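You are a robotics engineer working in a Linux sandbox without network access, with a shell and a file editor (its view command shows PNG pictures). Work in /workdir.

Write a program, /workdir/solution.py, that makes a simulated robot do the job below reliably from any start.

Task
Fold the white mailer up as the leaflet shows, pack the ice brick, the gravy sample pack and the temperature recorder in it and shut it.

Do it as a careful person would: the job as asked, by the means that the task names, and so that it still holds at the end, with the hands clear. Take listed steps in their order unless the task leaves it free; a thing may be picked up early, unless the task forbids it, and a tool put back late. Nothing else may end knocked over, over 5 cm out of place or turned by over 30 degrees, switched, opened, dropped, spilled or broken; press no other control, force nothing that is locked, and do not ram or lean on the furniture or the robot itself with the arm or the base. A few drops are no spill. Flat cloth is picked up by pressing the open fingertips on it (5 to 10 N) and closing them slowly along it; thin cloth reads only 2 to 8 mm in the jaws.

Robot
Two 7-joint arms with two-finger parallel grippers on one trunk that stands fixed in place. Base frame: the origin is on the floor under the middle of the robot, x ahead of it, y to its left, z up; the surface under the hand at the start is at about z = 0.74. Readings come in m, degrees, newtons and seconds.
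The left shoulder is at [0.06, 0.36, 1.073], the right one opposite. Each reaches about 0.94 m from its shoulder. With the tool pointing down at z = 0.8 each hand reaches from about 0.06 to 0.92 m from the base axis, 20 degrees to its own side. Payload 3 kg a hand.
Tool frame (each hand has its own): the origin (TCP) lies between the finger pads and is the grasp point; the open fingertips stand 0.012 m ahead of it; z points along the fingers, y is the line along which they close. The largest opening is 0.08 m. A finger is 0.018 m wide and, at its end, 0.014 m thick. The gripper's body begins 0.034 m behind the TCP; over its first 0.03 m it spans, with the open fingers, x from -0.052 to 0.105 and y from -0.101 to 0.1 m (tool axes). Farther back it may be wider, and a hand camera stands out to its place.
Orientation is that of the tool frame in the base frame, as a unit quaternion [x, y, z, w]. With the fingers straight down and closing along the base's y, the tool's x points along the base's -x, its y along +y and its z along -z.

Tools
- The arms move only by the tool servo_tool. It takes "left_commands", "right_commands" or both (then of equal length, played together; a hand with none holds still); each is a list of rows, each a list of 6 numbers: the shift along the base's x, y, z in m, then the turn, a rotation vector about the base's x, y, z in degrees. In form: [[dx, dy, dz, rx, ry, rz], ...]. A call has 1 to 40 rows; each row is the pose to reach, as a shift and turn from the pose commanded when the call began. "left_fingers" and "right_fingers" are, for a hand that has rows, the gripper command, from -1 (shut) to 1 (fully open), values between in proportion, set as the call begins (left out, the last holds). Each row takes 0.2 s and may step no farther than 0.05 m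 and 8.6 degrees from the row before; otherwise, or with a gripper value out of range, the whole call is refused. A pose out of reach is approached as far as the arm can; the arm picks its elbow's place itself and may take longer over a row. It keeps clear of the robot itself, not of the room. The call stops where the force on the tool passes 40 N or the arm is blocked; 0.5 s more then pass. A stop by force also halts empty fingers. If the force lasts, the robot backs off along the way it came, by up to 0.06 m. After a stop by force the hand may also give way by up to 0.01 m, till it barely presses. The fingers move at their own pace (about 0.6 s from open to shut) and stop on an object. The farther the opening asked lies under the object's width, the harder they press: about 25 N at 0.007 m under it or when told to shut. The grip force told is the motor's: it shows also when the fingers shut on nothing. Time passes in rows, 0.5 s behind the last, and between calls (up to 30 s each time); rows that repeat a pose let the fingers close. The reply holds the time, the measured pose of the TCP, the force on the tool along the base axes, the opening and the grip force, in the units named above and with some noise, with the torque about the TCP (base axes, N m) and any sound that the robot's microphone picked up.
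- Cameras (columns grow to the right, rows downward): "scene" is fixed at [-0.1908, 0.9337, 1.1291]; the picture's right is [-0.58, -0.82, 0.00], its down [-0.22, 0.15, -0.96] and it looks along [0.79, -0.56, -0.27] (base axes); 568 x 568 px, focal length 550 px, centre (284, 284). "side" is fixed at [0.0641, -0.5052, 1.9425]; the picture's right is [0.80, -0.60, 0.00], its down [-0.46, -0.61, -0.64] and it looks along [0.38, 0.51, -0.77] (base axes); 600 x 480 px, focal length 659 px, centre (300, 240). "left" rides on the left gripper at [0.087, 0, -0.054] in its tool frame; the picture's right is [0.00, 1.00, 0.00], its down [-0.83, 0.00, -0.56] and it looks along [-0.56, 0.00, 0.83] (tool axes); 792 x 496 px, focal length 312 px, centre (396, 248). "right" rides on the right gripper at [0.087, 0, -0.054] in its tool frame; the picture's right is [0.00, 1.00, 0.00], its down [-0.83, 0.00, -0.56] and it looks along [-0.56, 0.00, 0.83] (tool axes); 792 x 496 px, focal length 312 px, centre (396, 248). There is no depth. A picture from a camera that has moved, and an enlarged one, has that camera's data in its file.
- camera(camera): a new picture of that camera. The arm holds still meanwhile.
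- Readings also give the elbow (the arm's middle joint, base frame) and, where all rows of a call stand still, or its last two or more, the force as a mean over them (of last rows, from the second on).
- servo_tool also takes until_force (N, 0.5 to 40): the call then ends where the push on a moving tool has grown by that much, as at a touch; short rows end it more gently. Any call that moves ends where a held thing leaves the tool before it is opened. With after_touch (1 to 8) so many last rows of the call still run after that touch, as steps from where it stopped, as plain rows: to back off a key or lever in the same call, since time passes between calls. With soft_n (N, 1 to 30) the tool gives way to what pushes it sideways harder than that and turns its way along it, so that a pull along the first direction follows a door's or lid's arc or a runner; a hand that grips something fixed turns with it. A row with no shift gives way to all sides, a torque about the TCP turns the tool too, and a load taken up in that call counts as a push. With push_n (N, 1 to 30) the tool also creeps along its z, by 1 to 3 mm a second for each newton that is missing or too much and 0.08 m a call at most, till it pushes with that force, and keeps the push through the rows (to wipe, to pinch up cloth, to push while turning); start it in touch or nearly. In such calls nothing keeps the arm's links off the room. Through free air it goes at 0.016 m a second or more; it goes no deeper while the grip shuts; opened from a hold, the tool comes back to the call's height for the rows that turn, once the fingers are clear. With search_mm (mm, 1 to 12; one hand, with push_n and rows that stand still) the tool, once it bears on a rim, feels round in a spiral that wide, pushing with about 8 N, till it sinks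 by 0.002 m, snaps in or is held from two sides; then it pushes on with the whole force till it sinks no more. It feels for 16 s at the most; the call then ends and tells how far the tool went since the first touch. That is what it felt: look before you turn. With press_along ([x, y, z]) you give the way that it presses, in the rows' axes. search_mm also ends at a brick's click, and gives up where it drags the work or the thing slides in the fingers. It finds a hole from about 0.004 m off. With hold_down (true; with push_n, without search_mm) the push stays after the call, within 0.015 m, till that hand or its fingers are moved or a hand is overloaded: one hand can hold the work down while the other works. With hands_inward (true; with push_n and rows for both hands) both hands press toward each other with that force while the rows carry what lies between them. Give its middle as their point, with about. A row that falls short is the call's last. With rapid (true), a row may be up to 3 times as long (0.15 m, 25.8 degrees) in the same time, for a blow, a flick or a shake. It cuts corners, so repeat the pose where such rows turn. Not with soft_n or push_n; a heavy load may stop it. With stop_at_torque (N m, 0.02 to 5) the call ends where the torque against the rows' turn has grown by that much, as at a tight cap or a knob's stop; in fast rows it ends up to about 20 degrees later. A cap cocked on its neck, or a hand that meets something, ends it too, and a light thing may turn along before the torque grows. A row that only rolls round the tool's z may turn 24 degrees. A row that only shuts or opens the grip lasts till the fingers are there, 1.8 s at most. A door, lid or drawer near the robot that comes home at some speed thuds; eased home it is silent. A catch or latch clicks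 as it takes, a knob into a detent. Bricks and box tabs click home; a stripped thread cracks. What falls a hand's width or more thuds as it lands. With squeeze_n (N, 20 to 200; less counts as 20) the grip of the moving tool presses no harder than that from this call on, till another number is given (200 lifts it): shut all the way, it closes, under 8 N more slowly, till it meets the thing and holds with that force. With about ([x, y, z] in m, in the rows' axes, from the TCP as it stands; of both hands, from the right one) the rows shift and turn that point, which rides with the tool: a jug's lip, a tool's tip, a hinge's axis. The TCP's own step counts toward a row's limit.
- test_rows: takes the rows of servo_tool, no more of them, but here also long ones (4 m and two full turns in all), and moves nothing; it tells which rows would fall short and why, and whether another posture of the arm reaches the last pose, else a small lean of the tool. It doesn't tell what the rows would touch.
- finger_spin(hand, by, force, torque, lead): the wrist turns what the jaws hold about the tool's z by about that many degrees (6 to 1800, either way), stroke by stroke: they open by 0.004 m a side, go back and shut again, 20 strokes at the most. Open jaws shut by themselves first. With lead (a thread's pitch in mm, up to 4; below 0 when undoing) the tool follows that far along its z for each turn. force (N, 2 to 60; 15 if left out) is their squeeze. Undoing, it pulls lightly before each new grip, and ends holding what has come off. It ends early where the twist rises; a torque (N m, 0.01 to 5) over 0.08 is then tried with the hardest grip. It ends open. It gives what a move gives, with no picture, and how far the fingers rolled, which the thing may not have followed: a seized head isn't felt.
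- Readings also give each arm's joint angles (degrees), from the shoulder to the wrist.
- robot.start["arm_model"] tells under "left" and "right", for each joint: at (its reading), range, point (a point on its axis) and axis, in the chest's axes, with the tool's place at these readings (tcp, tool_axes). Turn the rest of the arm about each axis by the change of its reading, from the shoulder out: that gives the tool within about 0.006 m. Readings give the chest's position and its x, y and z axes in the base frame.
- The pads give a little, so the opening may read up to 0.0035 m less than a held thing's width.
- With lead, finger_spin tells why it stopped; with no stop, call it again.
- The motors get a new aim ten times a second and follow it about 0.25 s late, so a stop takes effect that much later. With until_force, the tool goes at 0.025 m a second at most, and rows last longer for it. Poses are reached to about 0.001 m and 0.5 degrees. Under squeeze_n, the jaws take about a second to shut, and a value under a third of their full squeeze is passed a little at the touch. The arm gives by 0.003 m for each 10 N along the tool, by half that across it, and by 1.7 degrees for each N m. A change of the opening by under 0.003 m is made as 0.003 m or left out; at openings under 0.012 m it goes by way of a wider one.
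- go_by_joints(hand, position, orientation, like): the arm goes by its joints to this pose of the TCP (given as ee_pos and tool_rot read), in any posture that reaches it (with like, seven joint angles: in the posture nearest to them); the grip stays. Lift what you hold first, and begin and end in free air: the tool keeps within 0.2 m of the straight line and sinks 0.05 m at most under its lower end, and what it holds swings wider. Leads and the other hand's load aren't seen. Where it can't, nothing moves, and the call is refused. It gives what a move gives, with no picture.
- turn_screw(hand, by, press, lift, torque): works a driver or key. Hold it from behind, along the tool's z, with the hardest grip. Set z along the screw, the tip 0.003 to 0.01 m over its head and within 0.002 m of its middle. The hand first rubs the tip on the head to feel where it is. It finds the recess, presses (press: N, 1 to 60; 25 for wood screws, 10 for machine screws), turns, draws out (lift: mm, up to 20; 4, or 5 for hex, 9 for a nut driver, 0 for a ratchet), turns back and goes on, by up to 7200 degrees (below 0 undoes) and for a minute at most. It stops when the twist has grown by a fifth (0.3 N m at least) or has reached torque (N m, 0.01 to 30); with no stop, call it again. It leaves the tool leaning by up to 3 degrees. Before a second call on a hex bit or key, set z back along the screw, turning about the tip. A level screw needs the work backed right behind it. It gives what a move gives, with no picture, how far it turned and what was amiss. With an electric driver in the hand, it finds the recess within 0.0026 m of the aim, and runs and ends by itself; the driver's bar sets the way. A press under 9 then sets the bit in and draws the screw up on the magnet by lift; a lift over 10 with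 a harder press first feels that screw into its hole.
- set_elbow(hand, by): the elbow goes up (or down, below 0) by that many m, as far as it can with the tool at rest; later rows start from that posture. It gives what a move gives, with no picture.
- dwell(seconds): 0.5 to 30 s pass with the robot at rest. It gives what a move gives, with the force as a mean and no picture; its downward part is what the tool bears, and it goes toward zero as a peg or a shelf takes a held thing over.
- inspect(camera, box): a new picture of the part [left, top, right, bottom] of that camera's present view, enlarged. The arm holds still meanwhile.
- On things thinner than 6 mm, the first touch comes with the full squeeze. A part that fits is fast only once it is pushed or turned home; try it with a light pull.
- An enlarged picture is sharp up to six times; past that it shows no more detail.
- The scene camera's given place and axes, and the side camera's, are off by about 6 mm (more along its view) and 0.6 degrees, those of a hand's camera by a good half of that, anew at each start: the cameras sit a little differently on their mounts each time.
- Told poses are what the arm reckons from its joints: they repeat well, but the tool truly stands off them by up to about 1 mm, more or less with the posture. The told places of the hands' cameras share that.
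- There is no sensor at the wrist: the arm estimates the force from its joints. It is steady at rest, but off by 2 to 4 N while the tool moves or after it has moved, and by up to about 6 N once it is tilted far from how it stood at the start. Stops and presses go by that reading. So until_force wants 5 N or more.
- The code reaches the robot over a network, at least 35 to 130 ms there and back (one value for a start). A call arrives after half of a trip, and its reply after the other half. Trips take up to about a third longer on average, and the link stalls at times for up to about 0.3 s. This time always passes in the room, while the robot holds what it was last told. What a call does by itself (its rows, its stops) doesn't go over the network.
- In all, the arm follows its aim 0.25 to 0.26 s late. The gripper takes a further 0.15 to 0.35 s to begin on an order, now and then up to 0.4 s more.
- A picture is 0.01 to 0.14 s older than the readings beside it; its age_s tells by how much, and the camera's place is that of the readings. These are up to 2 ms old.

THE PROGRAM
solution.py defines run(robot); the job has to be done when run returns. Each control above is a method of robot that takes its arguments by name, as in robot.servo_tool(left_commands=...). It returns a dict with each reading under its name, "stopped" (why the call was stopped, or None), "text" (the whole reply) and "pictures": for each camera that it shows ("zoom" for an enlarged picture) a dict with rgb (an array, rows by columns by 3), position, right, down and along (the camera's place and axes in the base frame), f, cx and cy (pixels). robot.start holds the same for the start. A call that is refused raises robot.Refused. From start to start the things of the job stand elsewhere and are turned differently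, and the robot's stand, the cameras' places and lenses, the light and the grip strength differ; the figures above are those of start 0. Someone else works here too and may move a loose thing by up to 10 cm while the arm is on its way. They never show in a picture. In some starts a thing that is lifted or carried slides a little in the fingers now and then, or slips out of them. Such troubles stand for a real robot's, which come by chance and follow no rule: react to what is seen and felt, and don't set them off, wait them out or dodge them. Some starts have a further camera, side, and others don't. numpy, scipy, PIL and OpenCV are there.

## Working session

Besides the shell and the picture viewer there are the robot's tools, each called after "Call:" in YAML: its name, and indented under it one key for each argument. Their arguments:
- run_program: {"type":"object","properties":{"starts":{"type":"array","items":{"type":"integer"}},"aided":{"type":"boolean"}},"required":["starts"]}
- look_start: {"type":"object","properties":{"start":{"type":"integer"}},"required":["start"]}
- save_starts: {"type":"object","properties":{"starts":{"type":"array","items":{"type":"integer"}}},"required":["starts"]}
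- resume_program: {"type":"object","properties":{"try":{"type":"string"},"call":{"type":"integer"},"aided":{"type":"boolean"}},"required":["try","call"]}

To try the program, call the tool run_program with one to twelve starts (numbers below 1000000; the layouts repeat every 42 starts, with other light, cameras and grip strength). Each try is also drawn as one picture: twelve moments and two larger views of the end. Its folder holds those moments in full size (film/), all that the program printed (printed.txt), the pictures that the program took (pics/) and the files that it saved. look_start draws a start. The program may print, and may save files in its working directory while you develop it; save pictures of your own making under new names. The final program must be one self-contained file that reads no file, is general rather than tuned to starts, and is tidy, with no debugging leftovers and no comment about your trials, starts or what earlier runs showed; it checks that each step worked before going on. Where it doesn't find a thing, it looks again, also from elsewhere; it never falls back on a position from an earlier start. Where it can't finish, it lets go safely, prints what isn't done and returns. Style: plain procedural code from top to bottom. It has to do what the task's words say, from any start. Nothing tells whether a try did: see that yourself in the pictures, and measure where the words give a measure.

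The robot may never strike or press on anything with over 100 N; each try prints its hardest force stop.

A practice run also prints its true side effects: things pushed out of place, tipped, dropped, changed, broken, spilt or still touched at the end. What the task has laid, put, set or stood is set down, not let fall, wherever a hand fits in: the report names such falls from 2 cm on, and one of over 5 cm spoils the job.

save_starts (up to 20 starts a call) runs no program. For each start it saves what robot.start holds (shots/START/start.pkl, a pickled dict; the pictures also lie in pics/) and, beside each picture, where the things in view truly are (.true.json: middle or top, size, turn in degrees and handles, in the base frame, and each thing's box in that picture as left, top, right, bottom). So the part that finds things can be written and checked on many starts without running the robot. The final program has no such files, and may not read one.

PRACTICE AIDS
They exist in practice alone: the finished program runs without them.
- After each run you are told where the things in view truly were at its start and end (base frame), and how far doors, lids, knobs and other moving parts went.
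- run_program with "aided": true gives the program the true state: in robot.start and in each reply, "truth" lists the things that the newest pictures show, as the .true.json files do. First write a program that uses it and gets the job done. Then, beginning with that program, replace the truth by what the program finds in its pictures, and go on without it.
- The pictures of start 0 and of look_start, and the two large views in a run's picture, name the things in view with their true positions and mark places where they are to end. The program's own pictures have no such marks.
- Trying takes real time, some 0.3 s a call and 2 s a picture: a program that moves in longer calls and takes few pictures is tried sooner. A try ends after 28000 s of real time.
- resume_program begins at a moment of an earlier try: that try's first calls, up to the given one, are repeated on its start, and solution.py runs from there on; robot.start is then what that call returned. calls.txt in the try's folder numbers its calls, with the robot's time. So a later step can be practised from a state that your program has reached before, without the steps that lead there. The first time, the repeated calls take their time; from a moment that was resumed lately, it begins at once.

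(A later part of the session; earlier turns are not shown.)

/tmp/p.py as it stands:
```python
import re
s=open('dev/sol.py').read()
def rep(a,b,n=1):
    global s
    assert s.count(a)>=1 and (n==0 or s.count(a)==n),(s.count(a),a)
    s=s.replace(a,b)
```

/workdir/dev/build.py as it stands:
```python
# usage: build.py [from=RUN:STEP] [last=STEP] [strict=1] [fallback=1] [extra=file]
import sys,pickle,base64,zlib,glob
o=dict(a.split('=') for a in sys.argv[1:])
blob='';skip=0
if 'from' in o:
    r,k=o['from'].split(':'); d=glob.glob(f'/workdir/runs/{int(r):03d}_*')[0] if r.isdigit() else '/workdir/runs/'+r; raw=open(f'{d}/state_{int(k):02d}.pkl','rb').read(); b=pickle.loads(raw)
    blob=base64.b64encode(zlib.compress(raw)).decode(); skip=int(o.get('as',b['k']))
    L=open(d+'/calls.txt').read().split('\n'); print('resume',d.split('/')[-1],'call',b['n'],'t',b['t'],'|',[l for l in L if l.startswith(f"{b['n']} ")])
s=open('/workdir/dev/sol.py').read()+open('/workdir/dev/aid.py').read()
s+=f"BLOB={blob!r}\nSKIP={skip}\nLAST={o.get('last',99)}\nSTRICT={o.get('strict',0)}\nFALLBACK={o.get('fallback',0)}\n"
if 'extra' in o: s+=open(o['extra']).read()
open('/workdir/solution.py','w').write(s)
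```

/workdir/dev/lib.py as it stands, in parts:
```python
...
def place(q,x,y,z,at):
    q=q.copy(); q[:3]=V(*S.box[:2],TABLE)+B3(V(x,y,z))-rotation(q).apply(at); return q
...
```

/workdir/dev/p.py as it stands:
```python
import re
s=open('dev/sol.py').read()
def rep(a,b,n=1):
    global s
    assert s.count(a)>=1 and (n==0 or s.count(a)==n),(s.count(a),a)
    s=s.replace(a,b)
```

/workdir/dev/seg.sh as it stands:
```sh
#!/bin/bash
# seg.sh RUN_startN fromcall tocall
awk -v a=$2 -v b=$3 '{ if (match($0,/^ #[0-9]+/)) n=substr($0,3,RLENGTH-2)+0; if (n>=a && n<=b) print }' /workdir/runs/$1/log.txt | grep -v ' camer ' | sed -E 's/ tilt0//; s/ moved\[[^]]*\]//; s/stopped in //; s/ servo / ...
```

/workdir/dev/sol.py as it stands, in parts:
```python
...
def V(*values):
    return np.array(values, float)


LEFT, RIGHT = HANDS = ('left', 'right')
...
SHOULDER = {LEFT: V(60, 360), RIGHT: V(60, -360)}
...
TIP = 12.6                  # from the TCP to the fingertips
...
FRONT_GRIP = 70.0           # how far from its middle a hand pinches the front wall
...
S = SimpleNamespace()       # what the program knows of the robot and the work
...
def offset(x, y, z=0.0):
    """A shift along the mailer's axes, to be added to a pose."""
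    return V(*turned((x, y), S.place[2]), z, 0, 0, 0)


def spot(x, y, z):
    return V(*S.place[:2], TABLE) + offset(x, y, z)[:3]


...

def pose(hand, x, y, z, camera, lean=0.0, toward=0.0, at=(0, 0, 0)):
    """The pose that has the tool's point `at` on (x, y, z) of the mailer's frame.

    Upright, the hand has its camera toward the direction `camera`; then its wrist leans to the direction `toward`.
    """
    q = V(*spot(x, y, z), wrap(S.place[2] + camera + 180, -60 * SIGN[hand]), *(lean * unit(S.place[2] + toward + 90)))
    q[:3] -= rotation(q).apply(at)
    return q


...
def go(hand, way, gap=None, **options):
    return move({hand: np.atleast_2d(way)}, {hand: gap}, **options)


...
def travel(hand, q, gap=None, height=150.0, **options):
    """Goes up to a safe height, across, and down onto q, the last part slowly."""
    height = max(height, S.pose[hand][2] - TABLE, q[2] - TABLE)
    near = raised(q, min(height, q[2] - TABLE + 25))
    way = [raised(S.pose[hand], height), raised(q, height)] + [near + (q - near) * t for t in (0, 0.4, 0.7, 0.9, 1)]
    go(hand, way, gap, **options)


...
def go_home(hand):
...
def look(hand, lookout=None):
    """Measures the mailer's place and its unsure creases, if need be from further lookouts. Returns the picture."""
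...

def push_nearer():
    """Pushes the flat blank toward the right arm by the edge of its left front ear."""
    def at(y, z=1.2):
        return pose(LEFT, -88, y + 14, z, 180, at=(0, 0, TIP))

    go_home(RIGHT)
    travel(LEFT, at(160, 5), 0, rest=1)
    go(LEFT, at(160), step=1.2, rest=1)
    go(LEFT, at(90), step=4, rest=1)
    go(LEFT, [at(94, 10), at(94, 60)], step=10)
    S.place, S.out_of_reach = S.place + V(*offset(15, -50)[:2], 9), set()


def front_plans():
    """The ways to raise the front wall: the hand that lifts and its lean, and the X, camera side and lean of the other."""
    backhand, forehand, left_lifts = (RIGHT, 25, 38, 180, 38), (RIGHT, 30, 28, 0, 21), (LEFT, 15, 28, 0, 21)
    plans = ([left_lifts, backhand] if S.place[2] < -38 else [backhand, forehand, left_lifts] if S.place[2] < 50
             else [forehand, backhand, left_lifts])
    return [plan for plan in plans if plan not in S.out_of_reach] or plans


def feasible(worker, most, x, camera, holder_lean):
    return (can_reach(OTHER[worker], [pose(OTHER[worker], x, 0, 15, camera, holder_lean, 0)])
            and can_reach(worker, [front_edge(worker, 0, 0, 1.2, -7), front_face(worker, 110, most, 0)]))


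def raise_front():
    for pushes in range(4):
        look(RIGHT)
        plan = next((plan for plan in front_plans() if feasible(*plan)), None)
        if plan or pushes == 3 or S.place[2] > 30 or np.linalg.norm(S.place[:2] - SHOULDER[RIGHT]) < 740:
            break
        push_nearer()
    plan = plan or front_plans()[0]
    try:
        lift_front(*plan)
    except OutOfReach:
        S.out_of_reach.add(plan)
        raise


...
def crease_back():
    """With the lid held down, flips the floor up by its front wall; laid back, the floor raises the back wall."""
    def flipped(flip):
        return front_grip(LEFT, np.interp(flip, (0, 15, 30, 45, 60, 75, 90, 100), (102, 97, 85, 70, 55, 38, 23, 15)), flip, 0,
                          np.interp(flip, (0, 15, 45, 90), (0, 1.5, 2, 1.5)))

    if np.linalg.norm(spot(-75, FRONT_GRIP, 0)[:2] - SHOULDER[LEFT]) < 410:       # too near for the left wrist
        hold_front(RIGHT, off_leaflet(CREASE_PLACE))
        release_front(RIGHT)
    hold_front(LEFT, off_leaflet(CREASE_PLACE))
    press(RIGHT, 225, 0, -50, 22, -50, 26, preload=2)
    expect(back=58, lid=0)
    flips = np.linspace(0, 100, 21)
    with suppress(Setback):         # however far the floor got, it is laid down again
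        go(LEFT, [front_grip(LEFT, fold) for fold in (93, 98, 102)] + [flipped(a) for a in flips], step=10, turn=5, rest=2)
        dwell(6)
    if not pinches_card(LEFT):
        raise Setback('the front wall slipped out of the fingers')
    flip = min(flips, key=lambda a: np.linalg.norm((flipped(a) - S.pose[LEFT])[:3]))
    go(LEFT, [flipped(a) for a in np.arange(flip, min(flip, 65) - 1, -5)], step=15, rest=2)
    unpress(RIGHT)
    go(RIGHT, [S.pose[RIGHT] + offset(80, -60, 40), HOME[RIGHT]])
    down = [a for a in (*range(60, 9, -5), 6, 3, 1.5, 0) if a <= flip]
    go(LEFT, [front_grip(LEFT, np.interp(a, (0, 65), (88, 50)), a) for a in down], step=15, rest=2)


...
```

```bash
cd /workdir && grep -n -i "out of reach\|meet\|short" runs/094_start34/log.txt | cut -c1-420 | head -12; echo; grep -n -i "out of reach\|meet\|short" runs/094_start41/log.txt | cut -c1-420 | head -12
```

```text
81: #66 115s test_ can_reach:382<feasible:1134 SHORT right hand would fall short: row 1, 2 (row 1: the arm would meet the other arm; short by 0.139 m and 50.0 degrees; another posture of the arm reaches the last pose)
83: #68 115s test_ can_reach:382<feasible:1134 SHORT right hand would fall short: row 1, 2 (row 1: the arm would meet the other arm; short by 0.139 m and 50.0 degrees; another posture of the arm reaches the last pose)
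85: #70 115s test_ can_reach:382<feasible:1134 SHORT left hand would fall short: row 1, 2, 3 (row 1: the arm would meet the other arm; short by 0.034 m and 9.0 degrees; another posture of the arm reaches the last pose)
110: #94 173s servo lift_front:1191<raise_front:1146 r27 m[-167.3 -74.3 50.5] F[-2.1 -0.2 0.4] g79.9/0 j[89,39,-15,109,14,33,91] !! right hand out of reach, approached as far as the arm can: row 25 (row 25: the arm would meet the other arm; short by 0.038 m and 0.0 degrees)
114: #97 178s servo go_home:373<withdraw:436 r23 m[-169.5 -76.4 212.6] F[-1.4 -0.4 -0.9] g79.9/0 j[56,22,21,109,-12,50,108] !! right hand out of reach, approached as far as the arm can: row 2 (row 2: the arm would meet the other arm; short by 0.007 m and 0.0 degrees)
141: #121 226s servo lift_front:1191<raise_front:1146 r26 m[-28.8 -159.7 263.8] F[-1.6 0.9 -1.3] g79.9/0 j[-36,-28,93,125,33,58,31] !! right hand out of reach, approached as far as the arm can: row 15 (row 15: the arm would meet the other arm; short by 0.02 m and 3.0 degrees)
165: #141 257s test_ can_reach:382<feasible:1134 SHORT left hand would fall short: row 1, 2, 3 (row 1: joint 4 at its end (1 is at the shoulder); short by 0.03 m and 8.0 degrees; another posture of the arm reaches the last pose)
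171: #147 272s servo lift_front:1191<raise_front:1146 l15 m[-154.6 15.1 254.6] F[0.3 -1.4 -0.8] g79.6/0 j[-44,-99,55,174,56,101,-68] !! left hand out of reach, approached as far as the arm can: row 9 (row 9: joint 2, 4 at its end (1 is at the shoulder); short by 0.021 m and 5.0 degrees)
193: #165 300s test_ can_reach:382<feasible:1134 SHORT right hand would fall short: row 2 (row 2: the arm would meet the other arm; short by 0.175 m and 0.0 degrees; another posture of the arm reaches the last pose)
195: #167 300s test_ can_reach:382<feasible:1134 SHORT right hand would fall short: row 2 (row 2: the arm would meet the other arm; short by 0.175 m and 0.0 degrees; another posture of the arm reaches the last pose)
197: #169 300s test_ can_reach:382<feasible:1134 SHORT left hand would fall short: row 1, 2, 3 (row 1: joint 4 at its end (1 is at the shoulder); short by 0.032 m and 9.0 degrees; another posture of the arm reaches the last pose)
206: #178 326s servo lift_front:1191<raise_front:1146 r27 m[-167.5 -77.5 49.9] F[-0.4 -0.9 0.7] g79.9/0 j[81,38,-6,110,5,32,97] !! right hand out of reach, approached as far as the arm can: row 24 (row 24: the arm would meet the robot's body; short by 0.005 m and 0.0 degrees)

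117: #94 170s test_ can_reach:382<feasible:1134 SHORT right hand would fall short: row 1, 2, 3 (row 1: the arm would meet the other arm; short by 0.245 m and 87.0 degrees; no clear posture reaches the last pose from here; it does with the tool turned by 
119: #96 170s test_ can_reach:382<feasible:1134 SHORT right hand would fall short: row 1, 2, 3 (row 1: the arm would meet the other arm; short by 0.245 m and 87.0 degrees; no clear posture reaches the last pose from here)
120: #97 170s test_ can_reach:382<feasible:1133 SHORT right hand would fall short: row 1, 2 (row 1: the arm would meet the other arm; short by 0.178 m and 81.0 degrees; no clear posture reaches the last pose from here; it does with the tool turned by [25
136: #112 203s test_ can_reach:382<feasible:1134 SHORT right hand would fall short: row 1, 2, 3 (row 1: the arm would meet the other arm; short by 0.121 m and 43.0 degrees; another posture of the arm reaches the last pose)
138: #114 203s test_ can_reach:382<feasible:1134 SHORT right hand would fall short: row 1, 2, 3 (row 1: the arm would meet the other arm; short by 0.121 m and 43.0 degrees; another posture of the arm reaches the last pose)
139: #115 203s test_ can_reach:382<feasible:1133 SHORT right hand would fall short: row 1, 2 (row 1: the arm would meet the other arm; short by 0.07 m and 31.0 degrees; another posture of the arm reaches the last pose)
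154: #129 234s test_ can_reach:382<feasible:1134 SHORT right hand would fall short: row 2, 3 (row 2: the arm would meet the other arm; short by 0.187 m and 0.0 degrees; another posture of the arm reaches the last pose)
156: #131 234s test_ can_reach:382<feasible:1134 SHORT right hand would fall short: row 2, 3 (row 2: the arm would meet the other arm; short by 0.187 m and 0.0 degrees; another posture of the arm reaches the last pose)
158: #133 234s test_ can_reach:382<feasible:1134 SHORT left hand would fall short: row 1, 2, 3 (row 1: joint 2, 4 at its end (1 is at the shoulder); short by 0.064 m and 19.0 degrees; another posture of the arm reaches the last pose)
167: #142 261s servo lift_front:1191<raise_front:1146 r26 m[-167.7 -72.8 49.5] F[0.6 -0.9 0.1] g80.0/0 j[83,37,-6,110,5,32,84] !! right hand out of reach, approached as far as the arm can: row 24 (row 24: the arm would meet the robot's body; short by 0.036 m and 0.0 degrees)
170: #144 263s servo withdraw:435<withdraw:1725 r6 m[-167.5 -72.7 56.7] F[0. -0.4 -1. ] g80.0/0 j[83,36,-6,111,5,32,84] !! right hand out of reach, approached as far as the arm can: row 1 (row 1: the arm would meet the other arm; short by 0.008 m and 0.0 degrees)
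171: #145 264s servo go_home:373<withdraw:436 r26 m[-167.5 -72.8 56.6] F[-0.1 -0.5 -1. ] g80.0/0 j[83,36,-6,111,5,32,84] !! right hand out of reach, approached as far as the arm can: row 1 (row 1: the arm would meet the other arm; short by 0.035 m and 0.0 degrees)
```

```bash
cd /workdir && W=230 dev/seg.sh 094_start34 72 92; cat dev/aid.py | head -80
```

```text
 #72 121s go_by go_by_joints:344 r [-8, -21, -1, 146, 0, 55, -98] e[-0.3 -0.3 0.3] 
 #73 122s go_by go_by_joints:344 r [-23, -22, 14, 146, 6, 55, -103] e[-0.1 -0.1 0.4] 
 #74 128s push_nearer:1117 l21 m[-87.9 174.3 17.5] F[-0.1 -0.4 0.2] g0.0/31 j[-28,22,6,152,-20,6,-36]
 #75 129s push_nearer:1118 l5 m[-87.9 174.3 13.7] F[0.2 -1.2 -0.5] g0.0/31 j[-28,23,5,152,-21,6,-36]
 #76 134s push_nearer:1119 l19 m[-88.1 104.6 14. ] F[0.9 -1.4 -0.4] g0.0/30 j[-16,19,0,160,-22,0,-28]
 #77 136s push_nearer:1120 l6 m[-88. 107.6 72.6] F[0.7 -1.3 -0.7] g0.0/32 j[-30,6,16,164,-9,11,-38]
 #78 139s go_home:373 l15 m[-16.1 188.4 299.6] F[-0.3 -1.5 -1.4] g0.0/32 j[-18,-21,10,146,4,55,-102]
 #79 140s go_by go_by_joints:344 l [-25, -22, 16, 146, 7, 55, -104] e[0.1 -0.3 -0.1] 
 #80 144s look:673 r15 m[10.4 -174.9 299.9] F[-1.7 0.4 -1.7] g79.9/0 j[-19,-10,74,126,11,57,-16]
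 #81 145s go_by go_by_joints:344 r [4, -4, 52, 126, 4, 56, -11] e[-0.4 0. 0.1] 
 #82 147s go_by go_by_joints:344 r [30, -3, 27, 126, 2, 56, -9] e[0.1 0.5 0.2] 
V r ok a0.99/314 0s at[410.4 244. -24.8]
 #84 147s test_ can_reach:382 ok
 #85 147s test_ can_reach:382 ok
 #86 150s go_home:373 r15 m[332.9 -578.4 299.8] F[-2. 1.4 0.8] g79.9/0 j[12,-22,-20,146,-9,56,-91]
 #87 152s go_by go_by_joints:344 r [-9, -21, 1, 146, 0, 55, -98] e[0. 0.2 0.1] 
 #88 153s go_by go_by_joints:344 r [-23, -22, 14, 146, 6, 56, -103] e[0. 0.3 0. ] 
 #89 156s lift_front:1189 l10 m[98.1 -0.3 159.5] F[1.2 -0.8 0.3] g0.0/31 j[-11,27,35,113,-15,84,7]
 #90 159s press:393 l12 m[38.6 -0.3 26.6] F[1.7 -2.3 0.3] g79.6/0 j[-10,36,30,124,-22,65,12]
 #91 161s press:396 l5 m[38.5 -0.2 18.2] F[-0.4 -1.3 5.2] g79.6/0 j[-10,37,29,124,-22,65,12]
 #92 163s press:401 l8 m[38.4 -0.3 17.8] F[2.1 -3.7 30.8] g79.6/0 j[-10,37,29,124,-22,64,12]


# ================================================================ DEV ONLY
import pickle, base64, sys, time, os, copy, traceback, zlib
np.set_printoptions(precision=1, suppress=True, linewidth=250)
LOG = open('log.txt', 'w')
def log(*a):
    print(*a, file=LOG); LOG.flush()
TN = {'front': 'front wall', 'back': 'back wall', 'lid': 'lid', 'tuck': 'tuck flap'}
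for _h in HANDS:
    TN.update({f'{_h} outer': f'{_h} outer wall', f'{_h} top': f'{_h} wall top', f'{_h} inner': f'{_h} inner wall',
               f'{_h} back ear': f'{_h} back ear', f'{_h} front ear': f'{_h} front ear', f'{_h} wing': f'{_h} lid wing'})
def short(n):
    w = n.split()
    return n if len(w) == 1 else w[0][0].upper() + ''.join(x[0] for x in w[1:])
D = SimpleNamespace(truth=None, t=0.0, k=0, n=0)
def where():
    f = sys._getframe(2); o = []
    while f and f.f_code.co_name not in ('achieve', '_achieve', 'run'):
        if f.f_code.co_name not in ('move', 'go', 'call', 'note', 'jaws', 'visit', 'travel', 'dwell'): o.append(f'{f.f_code.co_name}:{f.f_lineno}')
        f = f.f_back
    return '<'.join(o[:2])
class Proxy:
    def __init__(s, r): s.r = r; s.start = r.start; s.Refused = r.Refused
    def __getattr__(s, name):
        def call(**k):
            try: r = getattr(s.r, name)(**k)
            except s.r.Refused as e:
                log('  REFUSED', name, where(), e); raise
            D.n += 1; D.t = r.get('time_s', D.t)
            if 'truth' in r and name in ('camera', 'inspect'): D.truth = {t['name']: t for t in r['truth']}
            o = f'  #{D.n} {D.t:.0f}s {name[:5]} {where()}'
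            if name == 'test_rows': o += ' ' + ('SHORT ' + r['text'][:200].replace('\n', ' ') if 'fall short' in r['text'] else 'ok')
            for h in HANDS:
                if f'{h}_commands' in k and name == 'servo_tool':
                    p = 1000 * np.array(r[f'{h}_ee_pos'])
                    o += f" {h[0]}{len(k[f'{h}_commands'])} m{V(*in_mailer(p), p[2] - TABLE)} F{np.array(r[f'{h}_contact_force'])} g{1000 * r[f'{h}_finger_gap']:.1f}/{r[f'{h}_grip_force']:.0f} j{np.round(r[f'{h}_joint angles']).astype(int).tolist()}".replace(', ', ',')
            if name == 'dwell': o += ''.join(f" g{1000 * r[f'{h}_finger_gap']:.1f}" for h in HANDS)
            if name in ('set_elbow', 'go_by_joints'): o += f" {k['hand'][0]} {np.round(r[k['hand'] + '_joint angles']).astype(int).tolist()} e{1000 * np.array(r[k['hand'] + '_ee_pos']) - S.pose[k['hand']][:3]} {r['text'][:0]}"
            if r.get('stopped'): o += ' STOP ' + str(r['stopped'])[:150]
            for line in r['text'].split('\n'):
                if line.startswith('heard'): o += ' ' + line
                if 'out of reach' in line or 'keep clear' in line or 'fell short' in line: o += ' !! ' + line[:200]
            log(re.sub(r'\[ +', '[', re.sub(r' +', ' ', o)))
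            return r
        return call
def true_state():
    if not D.truth or 'white mailer' not in D.truth: return None, {}
    m = D.truth['white mailer']
    return (V(1000 * m['centre'][0], 1000 * m['centre'][1], wrap(m['yaw'] + 90, S.place[2])),
            {n: D.truth['white mailer ' + t]['now'] for n, t in TN.items() if 'white mailer ' + t in D.truth})
def state():
    d = {k: v for k, v in vars(S).items() if k != 'robot'}
    d['reply'] = {k: v for k, v in S.reply.items() if k not in ('pictures', 'truth', 'arm_model')}
    return copy.deepcopy(d)
def keep(kind, view, **more):
    os.makedirs('views', exist_ok=True)
    v = {k: x for k, x in vars(view).items() if k not in ('rgb', 'white', 'hidden')}
    pickle.dump(dict(view=v, S=state(), truth=D.truth, kind=kind, where=where(), **more), open(f'views/{D.n:04d}_{kind}.pkl', 'wb'))
def snap(tag, cam='scene', keys=None):
    r = S.robot.camera(camera=cam); place, folds = true_state()
    log('S', tag, None if place is None else place - S.place, ' '.join(f'{short(n)}={a:.1f}' for n, a in folds.items() if keys is None or short(n) in keys))
    return r
_fit_mailer = fit_mailer
def fit_mailer(view, *a):
    keep('mailer', view, args=a)
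    names = set(S.unsure); before = dict(S.folds); p0 = S.place.copy(); t = time.time()
    ok = _fit_mailer(view, *a)
    place, folds = true_state()
    o = f'V {view.hand[0]} {"ok" if ok else "VISIONFAIL"} a{agreement(view, S.place, S.folds):.2f}/{len(edge_strengths(view, S.place, S.folds))} {time.time() - t:.0f}s at{S.place} moved{S.place - p0}'
    if place is not None: o += f' err{S.place - place} tilt{D.truth["white mailer"]["tilt"]}'
    for n in PANELS:
        if n in names or (n in folds and abs(folds[n] - S.folds[n]) > 2.5):
            o += f' {short(n)}{"" if n in names else "?"}={S.folds[n]:.0f}' + (f'/{folds[n]:.0f}' if n in folds else '')
    log(re.sub(r'\[ +', '[', re.sub(r' +', ' ', o)))
    if not ok and place is not None and FALLBACK:
        S.place = place; S.folds.update(folds); S.unsure = set(); return True
    return ok
_fit_item = fit_item
def fit_item(view, name):
```

```bash
cd /workdir && cat > /tmp/e1.py <<'EOF'
exec(open('/workdir/dev/p.py').read())
rep('''def push_nearer():
    """Pushes the flat blank toward the right arm by the edge of its left front ear."""
    def at(y, z=1.2):
        return pose(LEFT, -88, y + 14, z, 180, at=(0, 0, TIP))

    go_home(RIGHT)
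    travel(LEFT, at(160, 5), 0, rest=1)
    go(LEFT, at(160), step=1.2, rest=1)
    go(LEFT, at(90), step=4, rest=1)
    go(LEFT, [at(94, 10), at(94, 60)], step=10)
    S.place, S.out_of_reach = S.place + V(*offset(15, -50)[:2], 9), set()
''','''def push_right():
    """Pushes the flat blank toward the right arm by the edge of its left front ear."""
    def at(way, z=1.2):
        return pose(LEFT, -88 + way * slant, 164 - way, z, 180, at=(0, 0, TIP))

    slant = np.tan(np.radians(np.clip(-S.place[2], 0, 30)))
    go_home(RIGHT)
    travel(LEFT, at(-10, 5), 0, rest=1)
    go(LEFT, at(-10), step=1.2, rest=1)
    go(LEFT, at(60), step=4, rest=1)
    go(LEFT, [at(56, 10), at(56, 60)], step=10)
    S.place, S.out_of_reach = S.place + (5, -55, 6), set()


def wants_push(plan):
    """Whether the blank lies too far to the left for the right hand, and so that the left hand can push it."""
    far = plan is None and from_shoulder(RIGHT, 0, 0) > 740
    cramped = from_shoulder(LEFT, -167, 0) < 240
    in_vain = bool(S.out_of_reach) and S.place[1] > 150
    return (far or cramped or in_vain) and -60 < S.place[2] < 30 and from_shoulder(LEFT, -88, 130) > 260
''')
rep('''    for pushes in range(4):
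        look(RIGHT)
        plan = next((plan for plan in front_plans() if feasible(*plan)), None)
        if plan or pushes == 3 or S.place[2] > 30 or np.linalg.norm(S.place[:2] - SHOULDER[RIGHT]) < 740:
            break
        push_nearer()
''','''    for pushes in range(6):
        look(RIGHT)
        plan = next((plan for plan in front_plans() if feasible(*plan)), None)
        if pushes == 5 or not wants_push(plan):
            break
        push_right()
''')
rep('''def pose(hand, x, y, z, camera,''','''def from_shoulder(hand, x, y):
    return np.linalg.norm(spot(x, y, 0)[:2] - SHOULDER[hand])


def pose(hand, x, y, z, camera,''')
rep('''    if np.linalg.norm(spot(-75, FRONT_GRIP, 0)[:2] - SHOULDER[LEFT]) < 410:       # too near''','''    if from_shoulder(LEFT, -75, FRONT_GRIP) < 410:      # too near''')
open('/workdir/dev/sol.py','w').write(s)
EOF
python3 /tmp/e1.py && grep -n "push_nearer" dev/*.py | grep -v sol_ ; python3 dev/build.py last=4; cat dev/brief.sh
```

```text
#!/bin/bash
# troubles only
for d in /workdir/runs/$1_*; do echo "--- $(basename $d) $(tail -1 $d/log.txt)"; awk '/^==/{st=$2" "$3} /VISIONFAIL|CHECK.*FAIL|WITHDRAW [^N]|^EXIT|^Trace|Error|!!|REFUSED|STOP.*limit|left the tool/{ if ($0 ~ /roll_side.*left the tool/) next; print "[" st "] " $0}' $d/log.txt | sed -E 's/ tilt0//; s/ moved\[[^]]*\]//; s/ j\[[^]]*\]//g; s/stopped in //; s/approached as far as the arm can: //' | cut -c1-${W:-170} | head -${N:-6}; done
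```

Call:
run_program:
  starts: [34,41,24,27]

```text
start 34: the program ran to its end; ended at 505 s after 233 calls; force stops 0; side effects: none; picture: runs/095_start34/film.png
truly, at the start (base frame, m): white mailer middle [0.421, 0.292, 0.741], turned -124.0 degrees; ice brick middle [0.374, -0.104, 0.748], turned 42.0 degrees; white mailer inside top [0.424, 0.29, 0.743], turned -124.0 degrees; gravy sample pack middle [0.61, -0.159, 0.748], turned -28.0 degrees; temperature recorder middle [0.491, -0.001, 0.748], turned 82.0 degrees; white mailer right lid wing middle [0.513, 0.095, 0.741], turned to 0.0 degrees (shut 90.0, open 0.0); white mailer back wall middle [0.499, 0.24, 0.741], turned to -0.0 degrees (shut 90.0, open 0.0); white mailer right back ear middle [0.431, 0.14, 0.741], turned to 0.0 degrees (shut 90.0, open 0.0); white mailer left back ear middle [0.565, 0.342, 0.741], turned to 0.0 degrees (shut 90.0, open 0.0); white mailer left outer wall middle [0.495, 0.403, 0.741], turned to -0.0 degrees (shut 90.0, open 0.0); white mailer lid middle [0.575, 0.189, 0.741], turned to -0.0 degrees (shut 90.0, open 0.0); white mailer left wall top middle [0.516, 0.434, 0.741], turned to 0.0 degrees (shut 90.0, open 0.0); white mailer front wall middle [0.343, 0.344, 0.741], turned to 0.0 degrees (shut 90.0, open 0.0); white mailer left lid wing middle [0.638, 0.283, 0.741], turned to 0.0 degrees (shut 90.0, open 0.0); white mailer right inner wall middle [0.306, 0.119, 0.741], turned to 0.0 degrees (shut 90.0, open 0.0); white mailer left front ear middle [0.412, 0.444, 0.741], turned to -0.0 degrees (shut 90.0, open 0.0)
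truly, at the end (base frame, m): white mailer middle [0.523, 0.139, 0.741], turned -155.0 degrees; ice brick middle [0.54, -0.25, 0.748], turned 0.0 degrees; white mailer inside top [0.525, 0.135, 0.743], turned -155.0 degrees; gravy sample pack middle [0.388, -0.25, 0.748], turned 0.0 degrees; temperature recorder middle [0.688, -0.25, 0.748], turned 0.0 degrees; white mailer right lid wing middle [0.443, 0.045, 0.868], turned to 0.2 degrees (shut 90.0, open 0.0); white mailer tuck flap middle [0.543, 0.097, 0.956], turned to 0.0 degrees (shut 90.0, open 0.0); white mailer lid middle [0.545, 0.092, 0.868], turned to 0.1 degrees (shut 90.0, open 0.0); white mailer right back ear middle [0.446, 0.026, 0.775], turned to -28.8 degrees (shut 90.0, open 0.0); white mailer right front ear middle [0.381, 0.156, 0.77], turned to -0.0 degrees (shut 90.0, open 0.0); white mailer right wall top middle [0.368, 0.066, 0.742], turned to 0.0 degrees (shut 90.0, open 0.0); white mailer right inner wall middle [0.335, 0.051, 0.742], turned to -0.0 degrees (shut 90.0, open 0.0); white mailer right outer wall middle [0.403, 0.083, 0.742], turned to 0.2 degrees (shut 90.0, open 0.0); white mailer back wall middle [0.547, 0.087, 0.776], turned to 93.5 degrees (shut 90.0, open 0.0); white mailer front wall middle [0.491, 0.208, 0.771], turned to 60.2 degrees (shut 90.0, open 0.0); white mailer left lid wing middle [0.647, 0.14, 0.868], turned to 0.3 degrees (shut 90.0, open 0.0)
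truly, parts that move: white mailer right lid wing turns from 90 (shut) to 0 (open) degrees: 0 at the start, 0 to 0.3 on the way, 0.2 at the end; white mailer back wall turns from 90 (shut) to 0 (open) degrees: -0 at the start, -0 to 154.7 on the way, 93.5 at the end; white mailer right back ear turns from 90 (shut) to 0 (open) degrees: 0 at the start, -53.7 to 0.1 on the way, -28.8 at the end; white mailer left back ear turns from 90 (shut) to 0 (open) degrees: 0 at the start, -53.7 to 0.4 on the way, -28.8 at the end; white mailer left outer wall turns from 90 (shut) to 0 (open) degrees: -0 at the start, -0.8 to 0.4 on the way, 0 at the end; white mailer lid turns from 90 (shut) to 0 (open) degrees: -0 at the start, -0.2 to 1.1 on the way, 0.1 at the end; white mailer left wall top turns from 90 (shut) to 0 (open) degrees: 0 at the start, -0.5 to 0.1 on the way, 0 at the end; white mailer front wall turns from 90 (shut) to 0 (open) degrees: 0 at the start, 0 to 108.6 on the way, 60.2 at the end
Setback: stopped in row 11 (right hand): the held thing left the tool; the commanded pose is now the measured one

start 41: the program ran to its end; ended at 555 s after 257 calls; force stops 0; side effects: none; picture: runs/095_start41/film.png
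truly, at the start (base frame, m): white mailer middle [0.39, 0.385, 0.741], turned -118.0 degrees; ice brick middle [0.313, 0.036, 0.748], turned -93.0 degrees; white mailer inside top [0.393, 0.383, 0.743], turned -118.0 degrees; gravy sample pack middle [0.531, -0.164, 0.748], turned 160.0 degrees; temperature recorder middle [0.512, 0.088, 0.748], turned 41.0 degrees; white mailer right lid wing middle [0.502, 0.199, 0.741], turned to 0.0 degrees (shut 90.0, open 0.0); white mailer front wall middle [0.307, 0.428, 0.741], turned to 0.0 degrees (shut 90.0, open 0.0); white mailer back wall middle [0.473, 0.341, 0.741], turned to -0.0 degrees (shut 90.0, open 0.0); white mailer right outer wall middle [0.328, 0.267, 0.741], turned to -0.0 degrees (shut 90.0, open 0.0); white mailer right back ear middle [0.415, 0.235, 0.741], turned to 0.0 degrees (shut 90.0, open 0.0); white mailer right front ear middle [0.252, 0.32, 0.741], turned to -0.0 degrees (shut 90.0, open 0.0); white mailer right wall top middle [0.311, 0.233, 0.741], turned to 0.0 degrees (shut 90.0, open 0.0); white mailer left outer wall middle [0.451, 0.503, 0.741], turned to -0.0 degrees (shut 90.0, open 0.0); white mailer tuck flap middle [0.632, 0.258, 0.741], turned to -0.0 degrees (shut 90.0, open 0.0); white mailer left front ear middle [0.364, 0.535, 0.741], turned to -0.0 degrees (shut 90.0, open 0.0); white mailer left back ear middle [0.528, 0.45, 0.741], turned to 0.0 degrees (shut 90.0, open 0.0)
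truly, at the end (base frame, m): white mailer middle [0.525, 0.139, 0.741], turned -155.0 degrees; ice brick middle [0.534, -0.25, 0.748], turned -180.0 degrees; white mailer inside top [0.527, 0.136, 0.743], turned -155.0 degrees; gravy sample pack middle [0.387, -0.25, 0.748], turned 180.0 degrees; temperature recorder middle [0.688, -0.25, 0.748], turned 0.0 degrees; white mailer right lid wing middle [0.443, 0.049, 0.868], turned to 0.2 degrees (shut 90.0, open 0.0); white mailer tuck flap middle [0.542, 0.103, 0.955], turned to 0.0 degrees (shut 90.0, open 0.0); white mailer lid middle [0.545, 0.096, 0.867], turned to 0.2 degrees (shut 90.0, open 0.0); white mailer right back ear middle [0.448, 0.027, 0.776], turned to -32.3 degrees (shut 90.0, open 0.0); white mailer right front ear middle [0.383, 0.157, 0.77], turned to 0.0 degrees (shut 90.0, open 0.0); white mailer right wall top middle [0.37, 0.068, 0.742], turned to 0.0 degrees (shut 90.0, open 0.0); white mailer right inner wall middle [0.336, 0.052, 0.742], turned to 0.0 degrees (shut 90.0, open 0.0); white mailer right outer wall middle [0.404, 0.084, 0.742], turned to 0.2 degrees (shut 90.0, open 0.0); white mailer back wall middle [0.548, 0.089, 0.776], turned to 94.9 degrees (shut 90.0, open 0.0); white mailer front wall middle [0.493, 0.208, 0.771], turned to 60.2 degrees (shut 90.0, open 0.0); white mailer left lid wing middle [0.647, 0.143, 0.868], turned to 0.3 degrees (shut 90.0, open 0.0)
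truly, parts that move: white mailer right lid wing turns from 90 (shut) to 0 (open) degrees: 0 at the start, 0 to 0.2 on the way, 0.2 at the end; white mailer front wall turns from 90 (shut) to 0 (open) degrees: 0 at the start, 0 to 107.9 on the way, 60.2 at the end; white mailer back wall turns from 90 (shut) to 0 (open) degrees: -0 at the start, -0 to 156.3 on the way, 94.9 at the end; white mailer right outer wall turns from 90 (shut) to 0 (open) degrees: -0 at the start, -0 to 0.2 on the way, 0.2 at the end; white mailer right back ear turns from 90 (shut) to 0 (open) degrees: 0 at the start, -59 to 0 on the way, -32.3 at the end; white mailer right front ear turns from 90 (shut) to 0 (open) degrees: -0 at the start, -0 to -0 on the way, 0 at the end; white mailer right wall top turns from 90 (shut) to 0 (open) degrees: 0 at the start, 0 to 0 on the way, 0 at the end; white mailer left outer wall turns from 90 (shut) to 0 (open) degrees: -0 at the start, -0.7 to 0.4 on the way, 0 at the end
Setback: stopped in row 3 (right hand): the held thing left the tool; the commanded pose is now the measured one

start 24: the program ran to its end; ended at 420 s after 190 calls; force stops 1, the hardest at 40 N; side effects: none; picture: runs/095_start24/film.png
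truly, at the start (base frame, m): white mailer middle [0.543, 0.3, 0.741], turned -120.0 degrees; ice brick middle [0.456, -0.079, 0.748], turned -102.0 degrees; white mailer inside top [0.546, 0.298, 0.743], turned -120.0 degrees; gravy sample pack middle [0.592, -0.045, 0.748], turned 60.0 degrees; temperature recorder middle [0.735, -0.112, 0.748], turned -5.0 degrees; white mailer front wall middle [0.463, 0.348, 0.741], turned to 0.0 degrees (shut 90.0, open 0.0); white mailer left front ear middle [0.525, 0.452, 0.741], turned to -0.0 degrees (shut 90.0, open 0.0); white mailer right front ear middle [0.402, 0.242, 0.741], turned to -0.0 degrees (shut 90.0, open 0.0); white mailer left outer wall middle [0.61, 0.415, 0.741], turned to -0.0 degrees (shut 90.0, open 0.0); white mailer right outer wall middle [0.476, 0.186, 0.741], turned to -0.0 degrees (shut 90.0, open 0.0); white mailer back wall middle [0.624, 0.253, 0.741], turned to -0.0 degrees (shut 90.0, open 0.0); white mailer left wall top middle [0.629, 0.448, 0.741], turned to 0.0 degrees (shut 90.0, open 0.0); white mailer right wall top middle [0.457, 0.153, 0.741], turned to 0.0 degrees (shut 90.0, open 0.0); white mailer left back ear middle [0.684, 0.359, 0.741], turned to 0.0 degrees (shut 90.0, open 0.0); white mailer left inner wall middle [0.648, 0.48, 0.741], turned to 0.0 degrees (shut 90.0, open 0.0); white mailer right back ear middle [0.561, 0.149, 0.741], turned to 0.0 degrees (shut 90.0, open 0.0)
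truly, at the end (base frame, m): white mailer middle [0.54, 0.107, 0.741], turned -155.0 degrees; ice brick middle [0.603, -0.25, 0.748], turned 180.0 degrees; white mailer inside top [0.542, 0.104, 0.743], turned -155.0 degrees; gravy sample pack middle [0.755, -0.25, 0.748], turned 0.0 degrees; temperature recorder middle [0.456, -0.251, 0.748], turned -1.0 degrees; white mailer right lid wing middle [0.459, 0.014, 0.868], turned to 0.2 degrees (shut 90.0, open 0.0); white mailer tuck flap middle [0.559, 0.066, 0.956], turned to 0.0 degrees (shut 90.0, open 0.0); white mailer lid middle [0.561, 0.061, 0.868], turned to 0.1 degrees (shut 90.0, open 0.0); white mailer right back ear middle [0.462, -0.005, 0.775], turned to -29.5 degrees (shut 90.0, open 0.0); white mailer right front ear middle [0.398, 0.125, 0.77], turned to 0.0 degrees (shut 90.0, open 0.0); white mailer right wall top middle [0.385, 0.036, 0.742], turned to 0.0 degrees (shut 90.0, open 0.0); white mailer right inner wall middle [0.351, 0.021, 0.742], turned to -0.0 degrees (shut 90.0, open 0.0); white mailer right outer wall middle [0.419, 0.052, 0.742], turned to 0.3 degrees (shut 90.0, open 0.0); white mailer back wall middle [0.564, 0.056, 0.776], turned to 93.7 degrees (shut 90.0, open 0.0); white mailer front wall middle [0.509, 0.176, 0.771], turned to 60.8 degrees (shut 90.0, open 0.0); white mailer left lid wing middle [0.664, 0.108, 0.868], turned to 0.3 degrees (shut 90.0, open 0.0)
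truly, parts that move: white mailer front wall turns from 90 (shut) to 0 (open) degrees: 0 at the start, 0 to 107.7 on the way, 60.8 at the end; white mailer left front ear turns from 90 (shut) to 0 (open) degrees: -0 at the start, -0 to 0.1 on the way, 0.1 at the end; white mailer right front ear turns from 90 (shut) to 0 (open) degrees: -0 at the start, -0 to -0 on the way, 0 at the end; white mailer left outer wall turns from 90 (shut) to 0 (open) degrees: -0 at the start, -0.6 to 0.4 on the way, 0 at the end; white mailer right outer wall turns from 90 (shut) to 0 (open) degrees: -0 at the start, -0.2 to 0.5 on the way, 0.3 at the end; white mailer back wall turns from 90 (shut) to 0 (open) degrees: -0 at the start, -0 to 155 on the way, 93.7 at the end; white mailer left wall top turns from 90 (shut) to 0 (open) degrees: 0 at the start, -0.4 to 0 on the way, -0.1 at the end; white mailer right wall top turns from 90 (shut) to 0 (open) degrees: 0 at the start, -0.1 to 0 on the way, 0 at the end
Setback: stopped in row 6 (right hand): the force on the tool passed its limit at 40 N (the readings are from after the stop); the commanded pose is now the measured one

start 27: the program ran to its end; ended at 486 s after 220 calls; force stops 0; side effects: none; picture: runs/095_start27/film.png
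truly, at the start (base frame, m): white mailer middle [0.433, 0.249, 0.741], turned -107.0 degrees; ice brick middle [0.447, -0.187, 0.748], turned 57.0 degrees; white mailer inside top [0.436, 0.247, 0.743], turned -107.0 degrees; gravy sample pack middle [0.508, -0.05, 0.748], turned 44.0 degrees; temperature recorder middle [0.72, -0.001, 0.748], turned -158.0 degrees; white mailer left outer wall middle [0.472, 0.376, 0.741], turned to -0.0 degrees (shut 90.0, open 0.0); white mailer left back ear middle [0.557, 0.337, 0.741], turned to 0.0 degrees (shut 90.0, open 0.0); white mailer left wall top middle [0.484, 0.412, 0.741], turned to 0.0 degrees (shut 90.0, open 0.0); white mailer left inner wall middle [0.495, 0.447, 0.741], turned to 0.0 degrees (shut 90.0, open 0.0); white mailer back wall middle [0.522, 0.221, 0.741], turned to -0.0 degrees (shut 90.0, open 0.0); white mailer left front ear middle [0.381, 0.392, 0.741], turned to -0.0 degrees (shut 90.0, open 0.0); white mailer left lid wing middle [0.643, 0.301, 0.741], turned to 0.0 degrees (shut 90.0, open 0.0); white mailer front wall middle [0.344, 0.276, 0.741], turned to 0.0 degrees (shut 90.0, open 0.0); white mailer lid middle [0.61, 0.193, 0.741], turned to -0.0 degrees (shut 90.0, open 0.0); white mailer right back ear middle [0.484, 0.105, 0.741], turned to 0.0 degrees (shut 90.0, open 0.0); white mailer right inner wall middle [0.37, 0.05, 0.741], turned to 0.0 degrees (shut 90.0, open 0.0)
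truly, at the end (base frame, m): white mailer middle [0.533, 0.124, 0.741], turned -155.0 degrees; ice brick middle [0.414, -0.25, 0.748], turned 0.0 degrees; white mailer inside top [0.534, 0.12, 0.743], turned -155.0 degrees; gravy sample pack middle [0.561, -0.25, 0.748], turned 0.0 degrees; temperature recorder middle [0.712, -0.25, 0.748], turned -180.0 degrees; white mailer right lid wing middle [0.451, 0.032, 0.868], turned to 0.2 degrees (shut 90.0, open 0.0); white mailer tuck flap middle [0.551, 0.085, 0.956], turned to 0.0 degrees (shut 90.0, open 0.0); white mailer lid middle [0.553, 0.079, 0.868], turned to 0.5 degrees (shut 90.0, open 0.0); white mailer right back ear middle [0.455, 0.011, 0.775], turned to -30.0 degrees (shut 90.0, open 0.0); white mailer right front ear middle [0.391, 0.141, 0.771], turned to -0.0 degrees (shut 90.0, open 0.0); white mailer right wall top middle [0.377, 0.053, 0.742], turned to 0.0 degrees (shut 90.0, open 0.0); white mailer right inner wall middle [0.344, 0.037, 0.742], turned to -0.0 degrees (shut 90.0, open 0.0); white mailer right outer wall middle [0.412, 0.068, 0.742], turned to 0.3 degrees (shut 90.0, open 0.0); white mailer back wall middle [0.556, 0.072, 0.776], turned to 94.0 degrees (shut 90.0, open 0.0); white mailer front wall middle [0.501, 0.192, 0.772], turned to 61.3 degrees (shut 90.0, open 0.0); white mailer left lid wing middle [0.656, 0.126, 0.868], turned to 0.4 degrees (shut 90.0, open 0.0)
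truly, parts that move: white mailer left outer wall turns from 90 (shut) to 0 (open) degrees: -0 at the start, -0.8 to 0.7 on the way, 0 at the end; white mailer left back ear turns from 90 (shut) to 0 (open) degrees: 0 at the start, -55.7 to 0.5 on the way, -30 at the end; white mailer left wall top turns from 90 (shut) to 0 (open) degrees: 0 at the start, -0.4 to 0 on the way, -0 at the end; white mailer left inner wall turns from 90 (shut) to 0 (open) degrees: 0 at the start, 0 to 0.6 on the way, 0.3 at the end; white mailer back wall turns from 90 (shut) to 0 (open) degrees: -0 at the start, -0 to 155.3 on the way, 94 at the end; white mailer left front ear turns from 90 (shut) to 0 (open) degrees: -0 at the start, -0 to -0 on the way, 0 at the end; white mailer left lid wing turns from 90 (shut) to 0 (open) degrees: 0 at the start, 0 to 0.5 on the way, 0.4 at the end; white mailer front wall turns from 90 (shut) to 0 (open) degrees: 0 at the start, 0 to 108.6 on the way, 61.3 at the end
Setback: stopped in row 5 (right hand): the held thing left the tool; the commanded pose is now the measured one
Setback: stopped in row 12 (right hand): the held thing left the tool; the commanded pose is now the measured one
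```

```bash
cd /workdir && cp dev/sol.py dev/sol_095.py; for n in 34 41 24 27; do echo "-- $n"; awk '/^== 2/{f=1} /^== 3/{f=0} f' runs/095_start$n/log.txt | grep -E '^V|!!|STOP|SHORT' | cut -c1-130; done; W=200 dev/brief.sh 095
```

```text
-- 34
V r ok a0.99/316 0s at[420.9 291.4 -33.7] moved[-0.5 -0.7 0. ]
 #64 117s test_ can_reach:386<feasible:1147 SHORT right hand would fall short: row 1, 2 (row 1: the arm would meet the other arm; 
 #66 117s test_ can_reach:386<feasible:1147 SHORT right hand would fall short: row 1, 2 (row 1: the arm would meet the other arm; 
 #68 117s test_ can_reach:386<feasible:1147 SHORT left hand would fall short: row 1, 2, 3 (row 1: the arm would meet the robot's b
V r ok a0.99/316 0s at[416.3 230.5 -28.8] moved[-9.7 -5.8 -1.1]
V r ok a0.99/316 0s at[416.2 170.2 -23.5] moved[-5.1 -5.4 -0.7]
V r ok a0.99/316 0s at[418.6 112.5 -17.1] moved[-2.6 -2.7 0.4]
V r ok a0.96/86 0s at[419. 113.6 -17.3] moved[0.4 1.1 -0.1]
V r ok a0.99/311 1s at[419. 113. -17.1] moved[-0. 0.6 -0. ] front=62
-- 41
V r ok a0.99/316 0s at[389.2 385.8 -27.6] moved[-0.6 0.1 0.1]
 #68 128s test_ can_reach:386<feasible:1147 SHORT right hand would fall short: row 1, 2, 3 (row 1: the arm would meet the other ar
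 #70 128s test_ can_reach:386<feasible:1147 SHORT right hand would fall short: row 1, 2, 3 (row 1: the arm would meet the other ar
 #71 128s test_ can_reach:386<feasible:1146 SHORT right hand would fall short: row 1, 2 (row 1: the arm would meet the other arm; 
V r ok a0.99/316 0s at[389.7 327.4 -21.9] moved[-4.5 -3.4 -0.3]
 #86 161s test_ can_reach:386<feasible:1147 SHORT right hand would fall short: row 1, 2 (row 1: the arm would meet the other arm; 
 #88 161s test_ can_reach:386<feasible:1147 SHORT right hand would fall short: row 1, 2 (row 1: the arm would meet the other arm; 
 #90 161s test_ can_reach:386<feasible:1147 SHORT left hand would fall short: row 1, 2, 3 (row 1: the arm would meet the other arm
V r ok a0.99/316 0s at[393.9 271.7 -15. ] moved[-0.8 -0.7 0.9]
 #105 193s test_ can_reach:386<feasible:1147 SHORT right hand would fall short: row 2, 3 (row 2: the arm would meet the robot's bo
 #107 193s test_ can_reach:386<feasible:1147 SHORT right hand would fall short: row 2, 3 (row 2: the arm would meet the robot's bo
 #109 193s test_ can_reach:386<feasible:1147 SHORT left hand would fall short: row 1, 2, 3 (row 1: joint 2, 4 at its end (1 is at 
V r ok a0.99/316 0s at[403.1 218.8 -7.5] moved[4.2 2. 1.5]
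V r ok a0.99/316 0s at[415.7 169.6 0.7] moved[7.5 5.8 2.2]
V r ok a0.94/83 0s at[415.8 169.7 0.6] moved[0.1 0.1 -0.1]
V r ok a0.99/311 1s at[415.6 169.6 0.7] moved[-0.7 0. -0.1] front=61
-- 24
V r ok a0.99/312 0s at[542.2 300.5 -30.3] moved[-0.3 -0.3 -0. ]
 #47 89s test_ can_reach:386<feasible:1147 SHORT right hand would fall short: row 1, 2, 3 (row 1: the arm would meet the other arm
 #49 89s test_ can_reach:386<feasible:1147 SHORT right hand would fall short: row 1, 2, 3 (row 1: the arm would meet the other arm
 #50 89s test_ can_reach:386<feasible:1146 SHORT right hand would fall short: row 1, 2 (row 1: the arm is stretched; short by 0.02
V r ok a0.99/316 0s at[541.2 239.3 -25.3] moved[-6. -6.2 -1. ]
 #63 119s test_ can_reach:386<feasible:1147 SHORT right hand would fall short: row 1, 2, 3 (row 1: the arm would meet the other ar
 #65 119s test_ can_reach:386<feasible:1147 SHORT right hand would fall short: row 1, 2, 3 (row 1: the arm would meet the other ar
 #68 122s servo lift_front:1202<raise_front:1159 r12 m[82.4 -13.5 169.7] F[1.8 -1.9 1.5] g80.0/0 j[34,76,30,23,-11,91,-104] !! rig
 #71 129s servo press:405<lift_front:1203 r8 m[23.1 -2.1 17. ] F[-1.7 -0.1 4.1] g80.0/0 j[35,80,26,39,-8,71,-110] STOP stopped in 
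V r ok a0.99/311 0s at[539.3 237.8 -25.3] moved[-1.8 -1.5 0. ]
V r ok a0.99/315 0s at[538.9 238. -25.3] moved[-0.4 0.2 0. ]
 #85 149s test_ can_reach:386<feasible:1147 SHORT right hand would fall short: row 1, 2, 3 (row 1: the arm would meet the other ar
 #87 149s test_ can_reach:386<feasible:1147 SHORT right hand would fall short: row 1, 2, 3 (row 1: the arm would meet the other ar
 #90 153s servo lift_front:1202<raise_front:1159 r12 m[83.5 -11.4 167. ] F[-0.1 1. 1.1] g80.0/0 j[33,74,30,26,-10,90,-106] !! righ
V l ok a0.95/69 0s at[538.3 238.2 -25.1] moved[-0.6 0.1 0.2]
 #110 209s servo lift_front:1221<raise_front:1159 r4 m[64.8 -2.9 116.3] F[1.2 0.6 0.6] g80.0/0 j[36,78,23,25,-3,86,-112] !! right 
V r ok a0.99/311 1s at[536.6 237.1 -25.3] moved[-2.3 -0.9 -0. ] front=61
-- 27
V r ok a0.99/316 0s at[431.4 248.5 -17.4] moved[-0.2 -0.2 -0. ]
V r ok a1.00/316 0s at[438.4 194.2 -10. ] moved[2. 0.8 1.4]
V r ok a0.86/96 0s at[437. 193.8 -10. ] moved[-1.4 -0.4 0.1]
V r ok a0.99/311 1s at[437.8 194.1 -9.9] moved[-1.8 0.1 0.1] front=62
--- 095_start24 END 420.0 190
[2 raise_front]  #68 122s servo lift_front:1202<raise_front:1159 r12 m[82.4 -13.5 169.7] F[1.8 -1.9 1.5] g80.0/0 !! right hand out of reach, row 12 (row 12: the arm is stretched; short by 0.018 m and 
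[2 raise_front]  #71 129s servo press:405<lift_front:1203 r8 m[23.1 -2.1 17. ] F[-1.7 -0.1 4.1] g80.0/0 STOP row 6 (right hand): the force on the tool passed its limit at 40 N (the readings are from a
[2 raise_front] WITHDRAW Setback('row 6 (right hand): the force on the tool passed its limit at 40 N (the readings are from after the stop); the commanded pose is now the measured one')
[2 raise_front] CHECK front_is_up FAILED
[2 raise_front]  #90 153s servo lift_front:1202<raise_front:1159 r12 m[83.5 -11.4 167. ] F[-0.1 1. 1.1] g80.0/0 !! right hand out of reach, row 12 (row 12: the arm is stretched; short by 0.014 m and 5
[2 raise_front]  #110 209s servo lift_front:1221<raise_front:1159 r4 m[64.8 -2.9 116.3] F[1.2 0.6 0.6] g80.0/0 !! right hand out of reach, row 3 (row 3: the arm is stretched; short by 0.013 m and 0.0 
--- 095_start27 END 485.6 220
[1 clear_table]  #30 57s servo move_aside:894 r7 m[227.8 -381.9 48.3] F[-0.2 0.7 -1.5] g41.3/0 STOP row 5 (right hand): the held thing left the tool; the commanded pose is now the measured one
[1 clear_table] WITHDRAW Setback('row 5 (right hand): the held thing left the tool; the commanded pose is now the measured one')
[1 clear_table]  #58 106s servo move_aside:894 r12 m[405. -376. 51.4] F[-1.6 0.6 -1.6] g28.1/0 STOP row 12 (right hand): the held thing left the tool; the commanded pose is now the measured one
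[1 clear_table] WITHDRAW Setback('row 12 (right hand): the held thing left the tool; the commanded pose is now the measured one')
[4 fold_back] EXIT
--- 095_start34 END 505.1 233
[1 clear_table]  #40 77s servo move_aside:894 r11 m[516.6 -307.9 48.3] F[-1.2 0.6 -0.3] g27.4/0 STOP row 11 (right hand): the held thing left the tool; the commanded pose is now the measured one
[1 clear_table] WITHDRAW Setback('row 11 (right hand): the held thing left the tool; the commanded pose is now the measured one')
[4 fold_back] EXIT
--- 095_start41 END 555.2 257
[1 clear_table]  #23 46s servo pick:856<move_aside:889 r3 m[371.9 -421.9 48.2] F[0.9 1.1 0.3] g41.5/0 STOP row 3 (right hand): the held thing left the tool; the commanded pose is now the measured one
[1 clear_table] WITHDRAW Setback('row 3 (right hand): the held thing left the tool; the commanded pose is now the measured one')
[4 fold_back] EXIT
```

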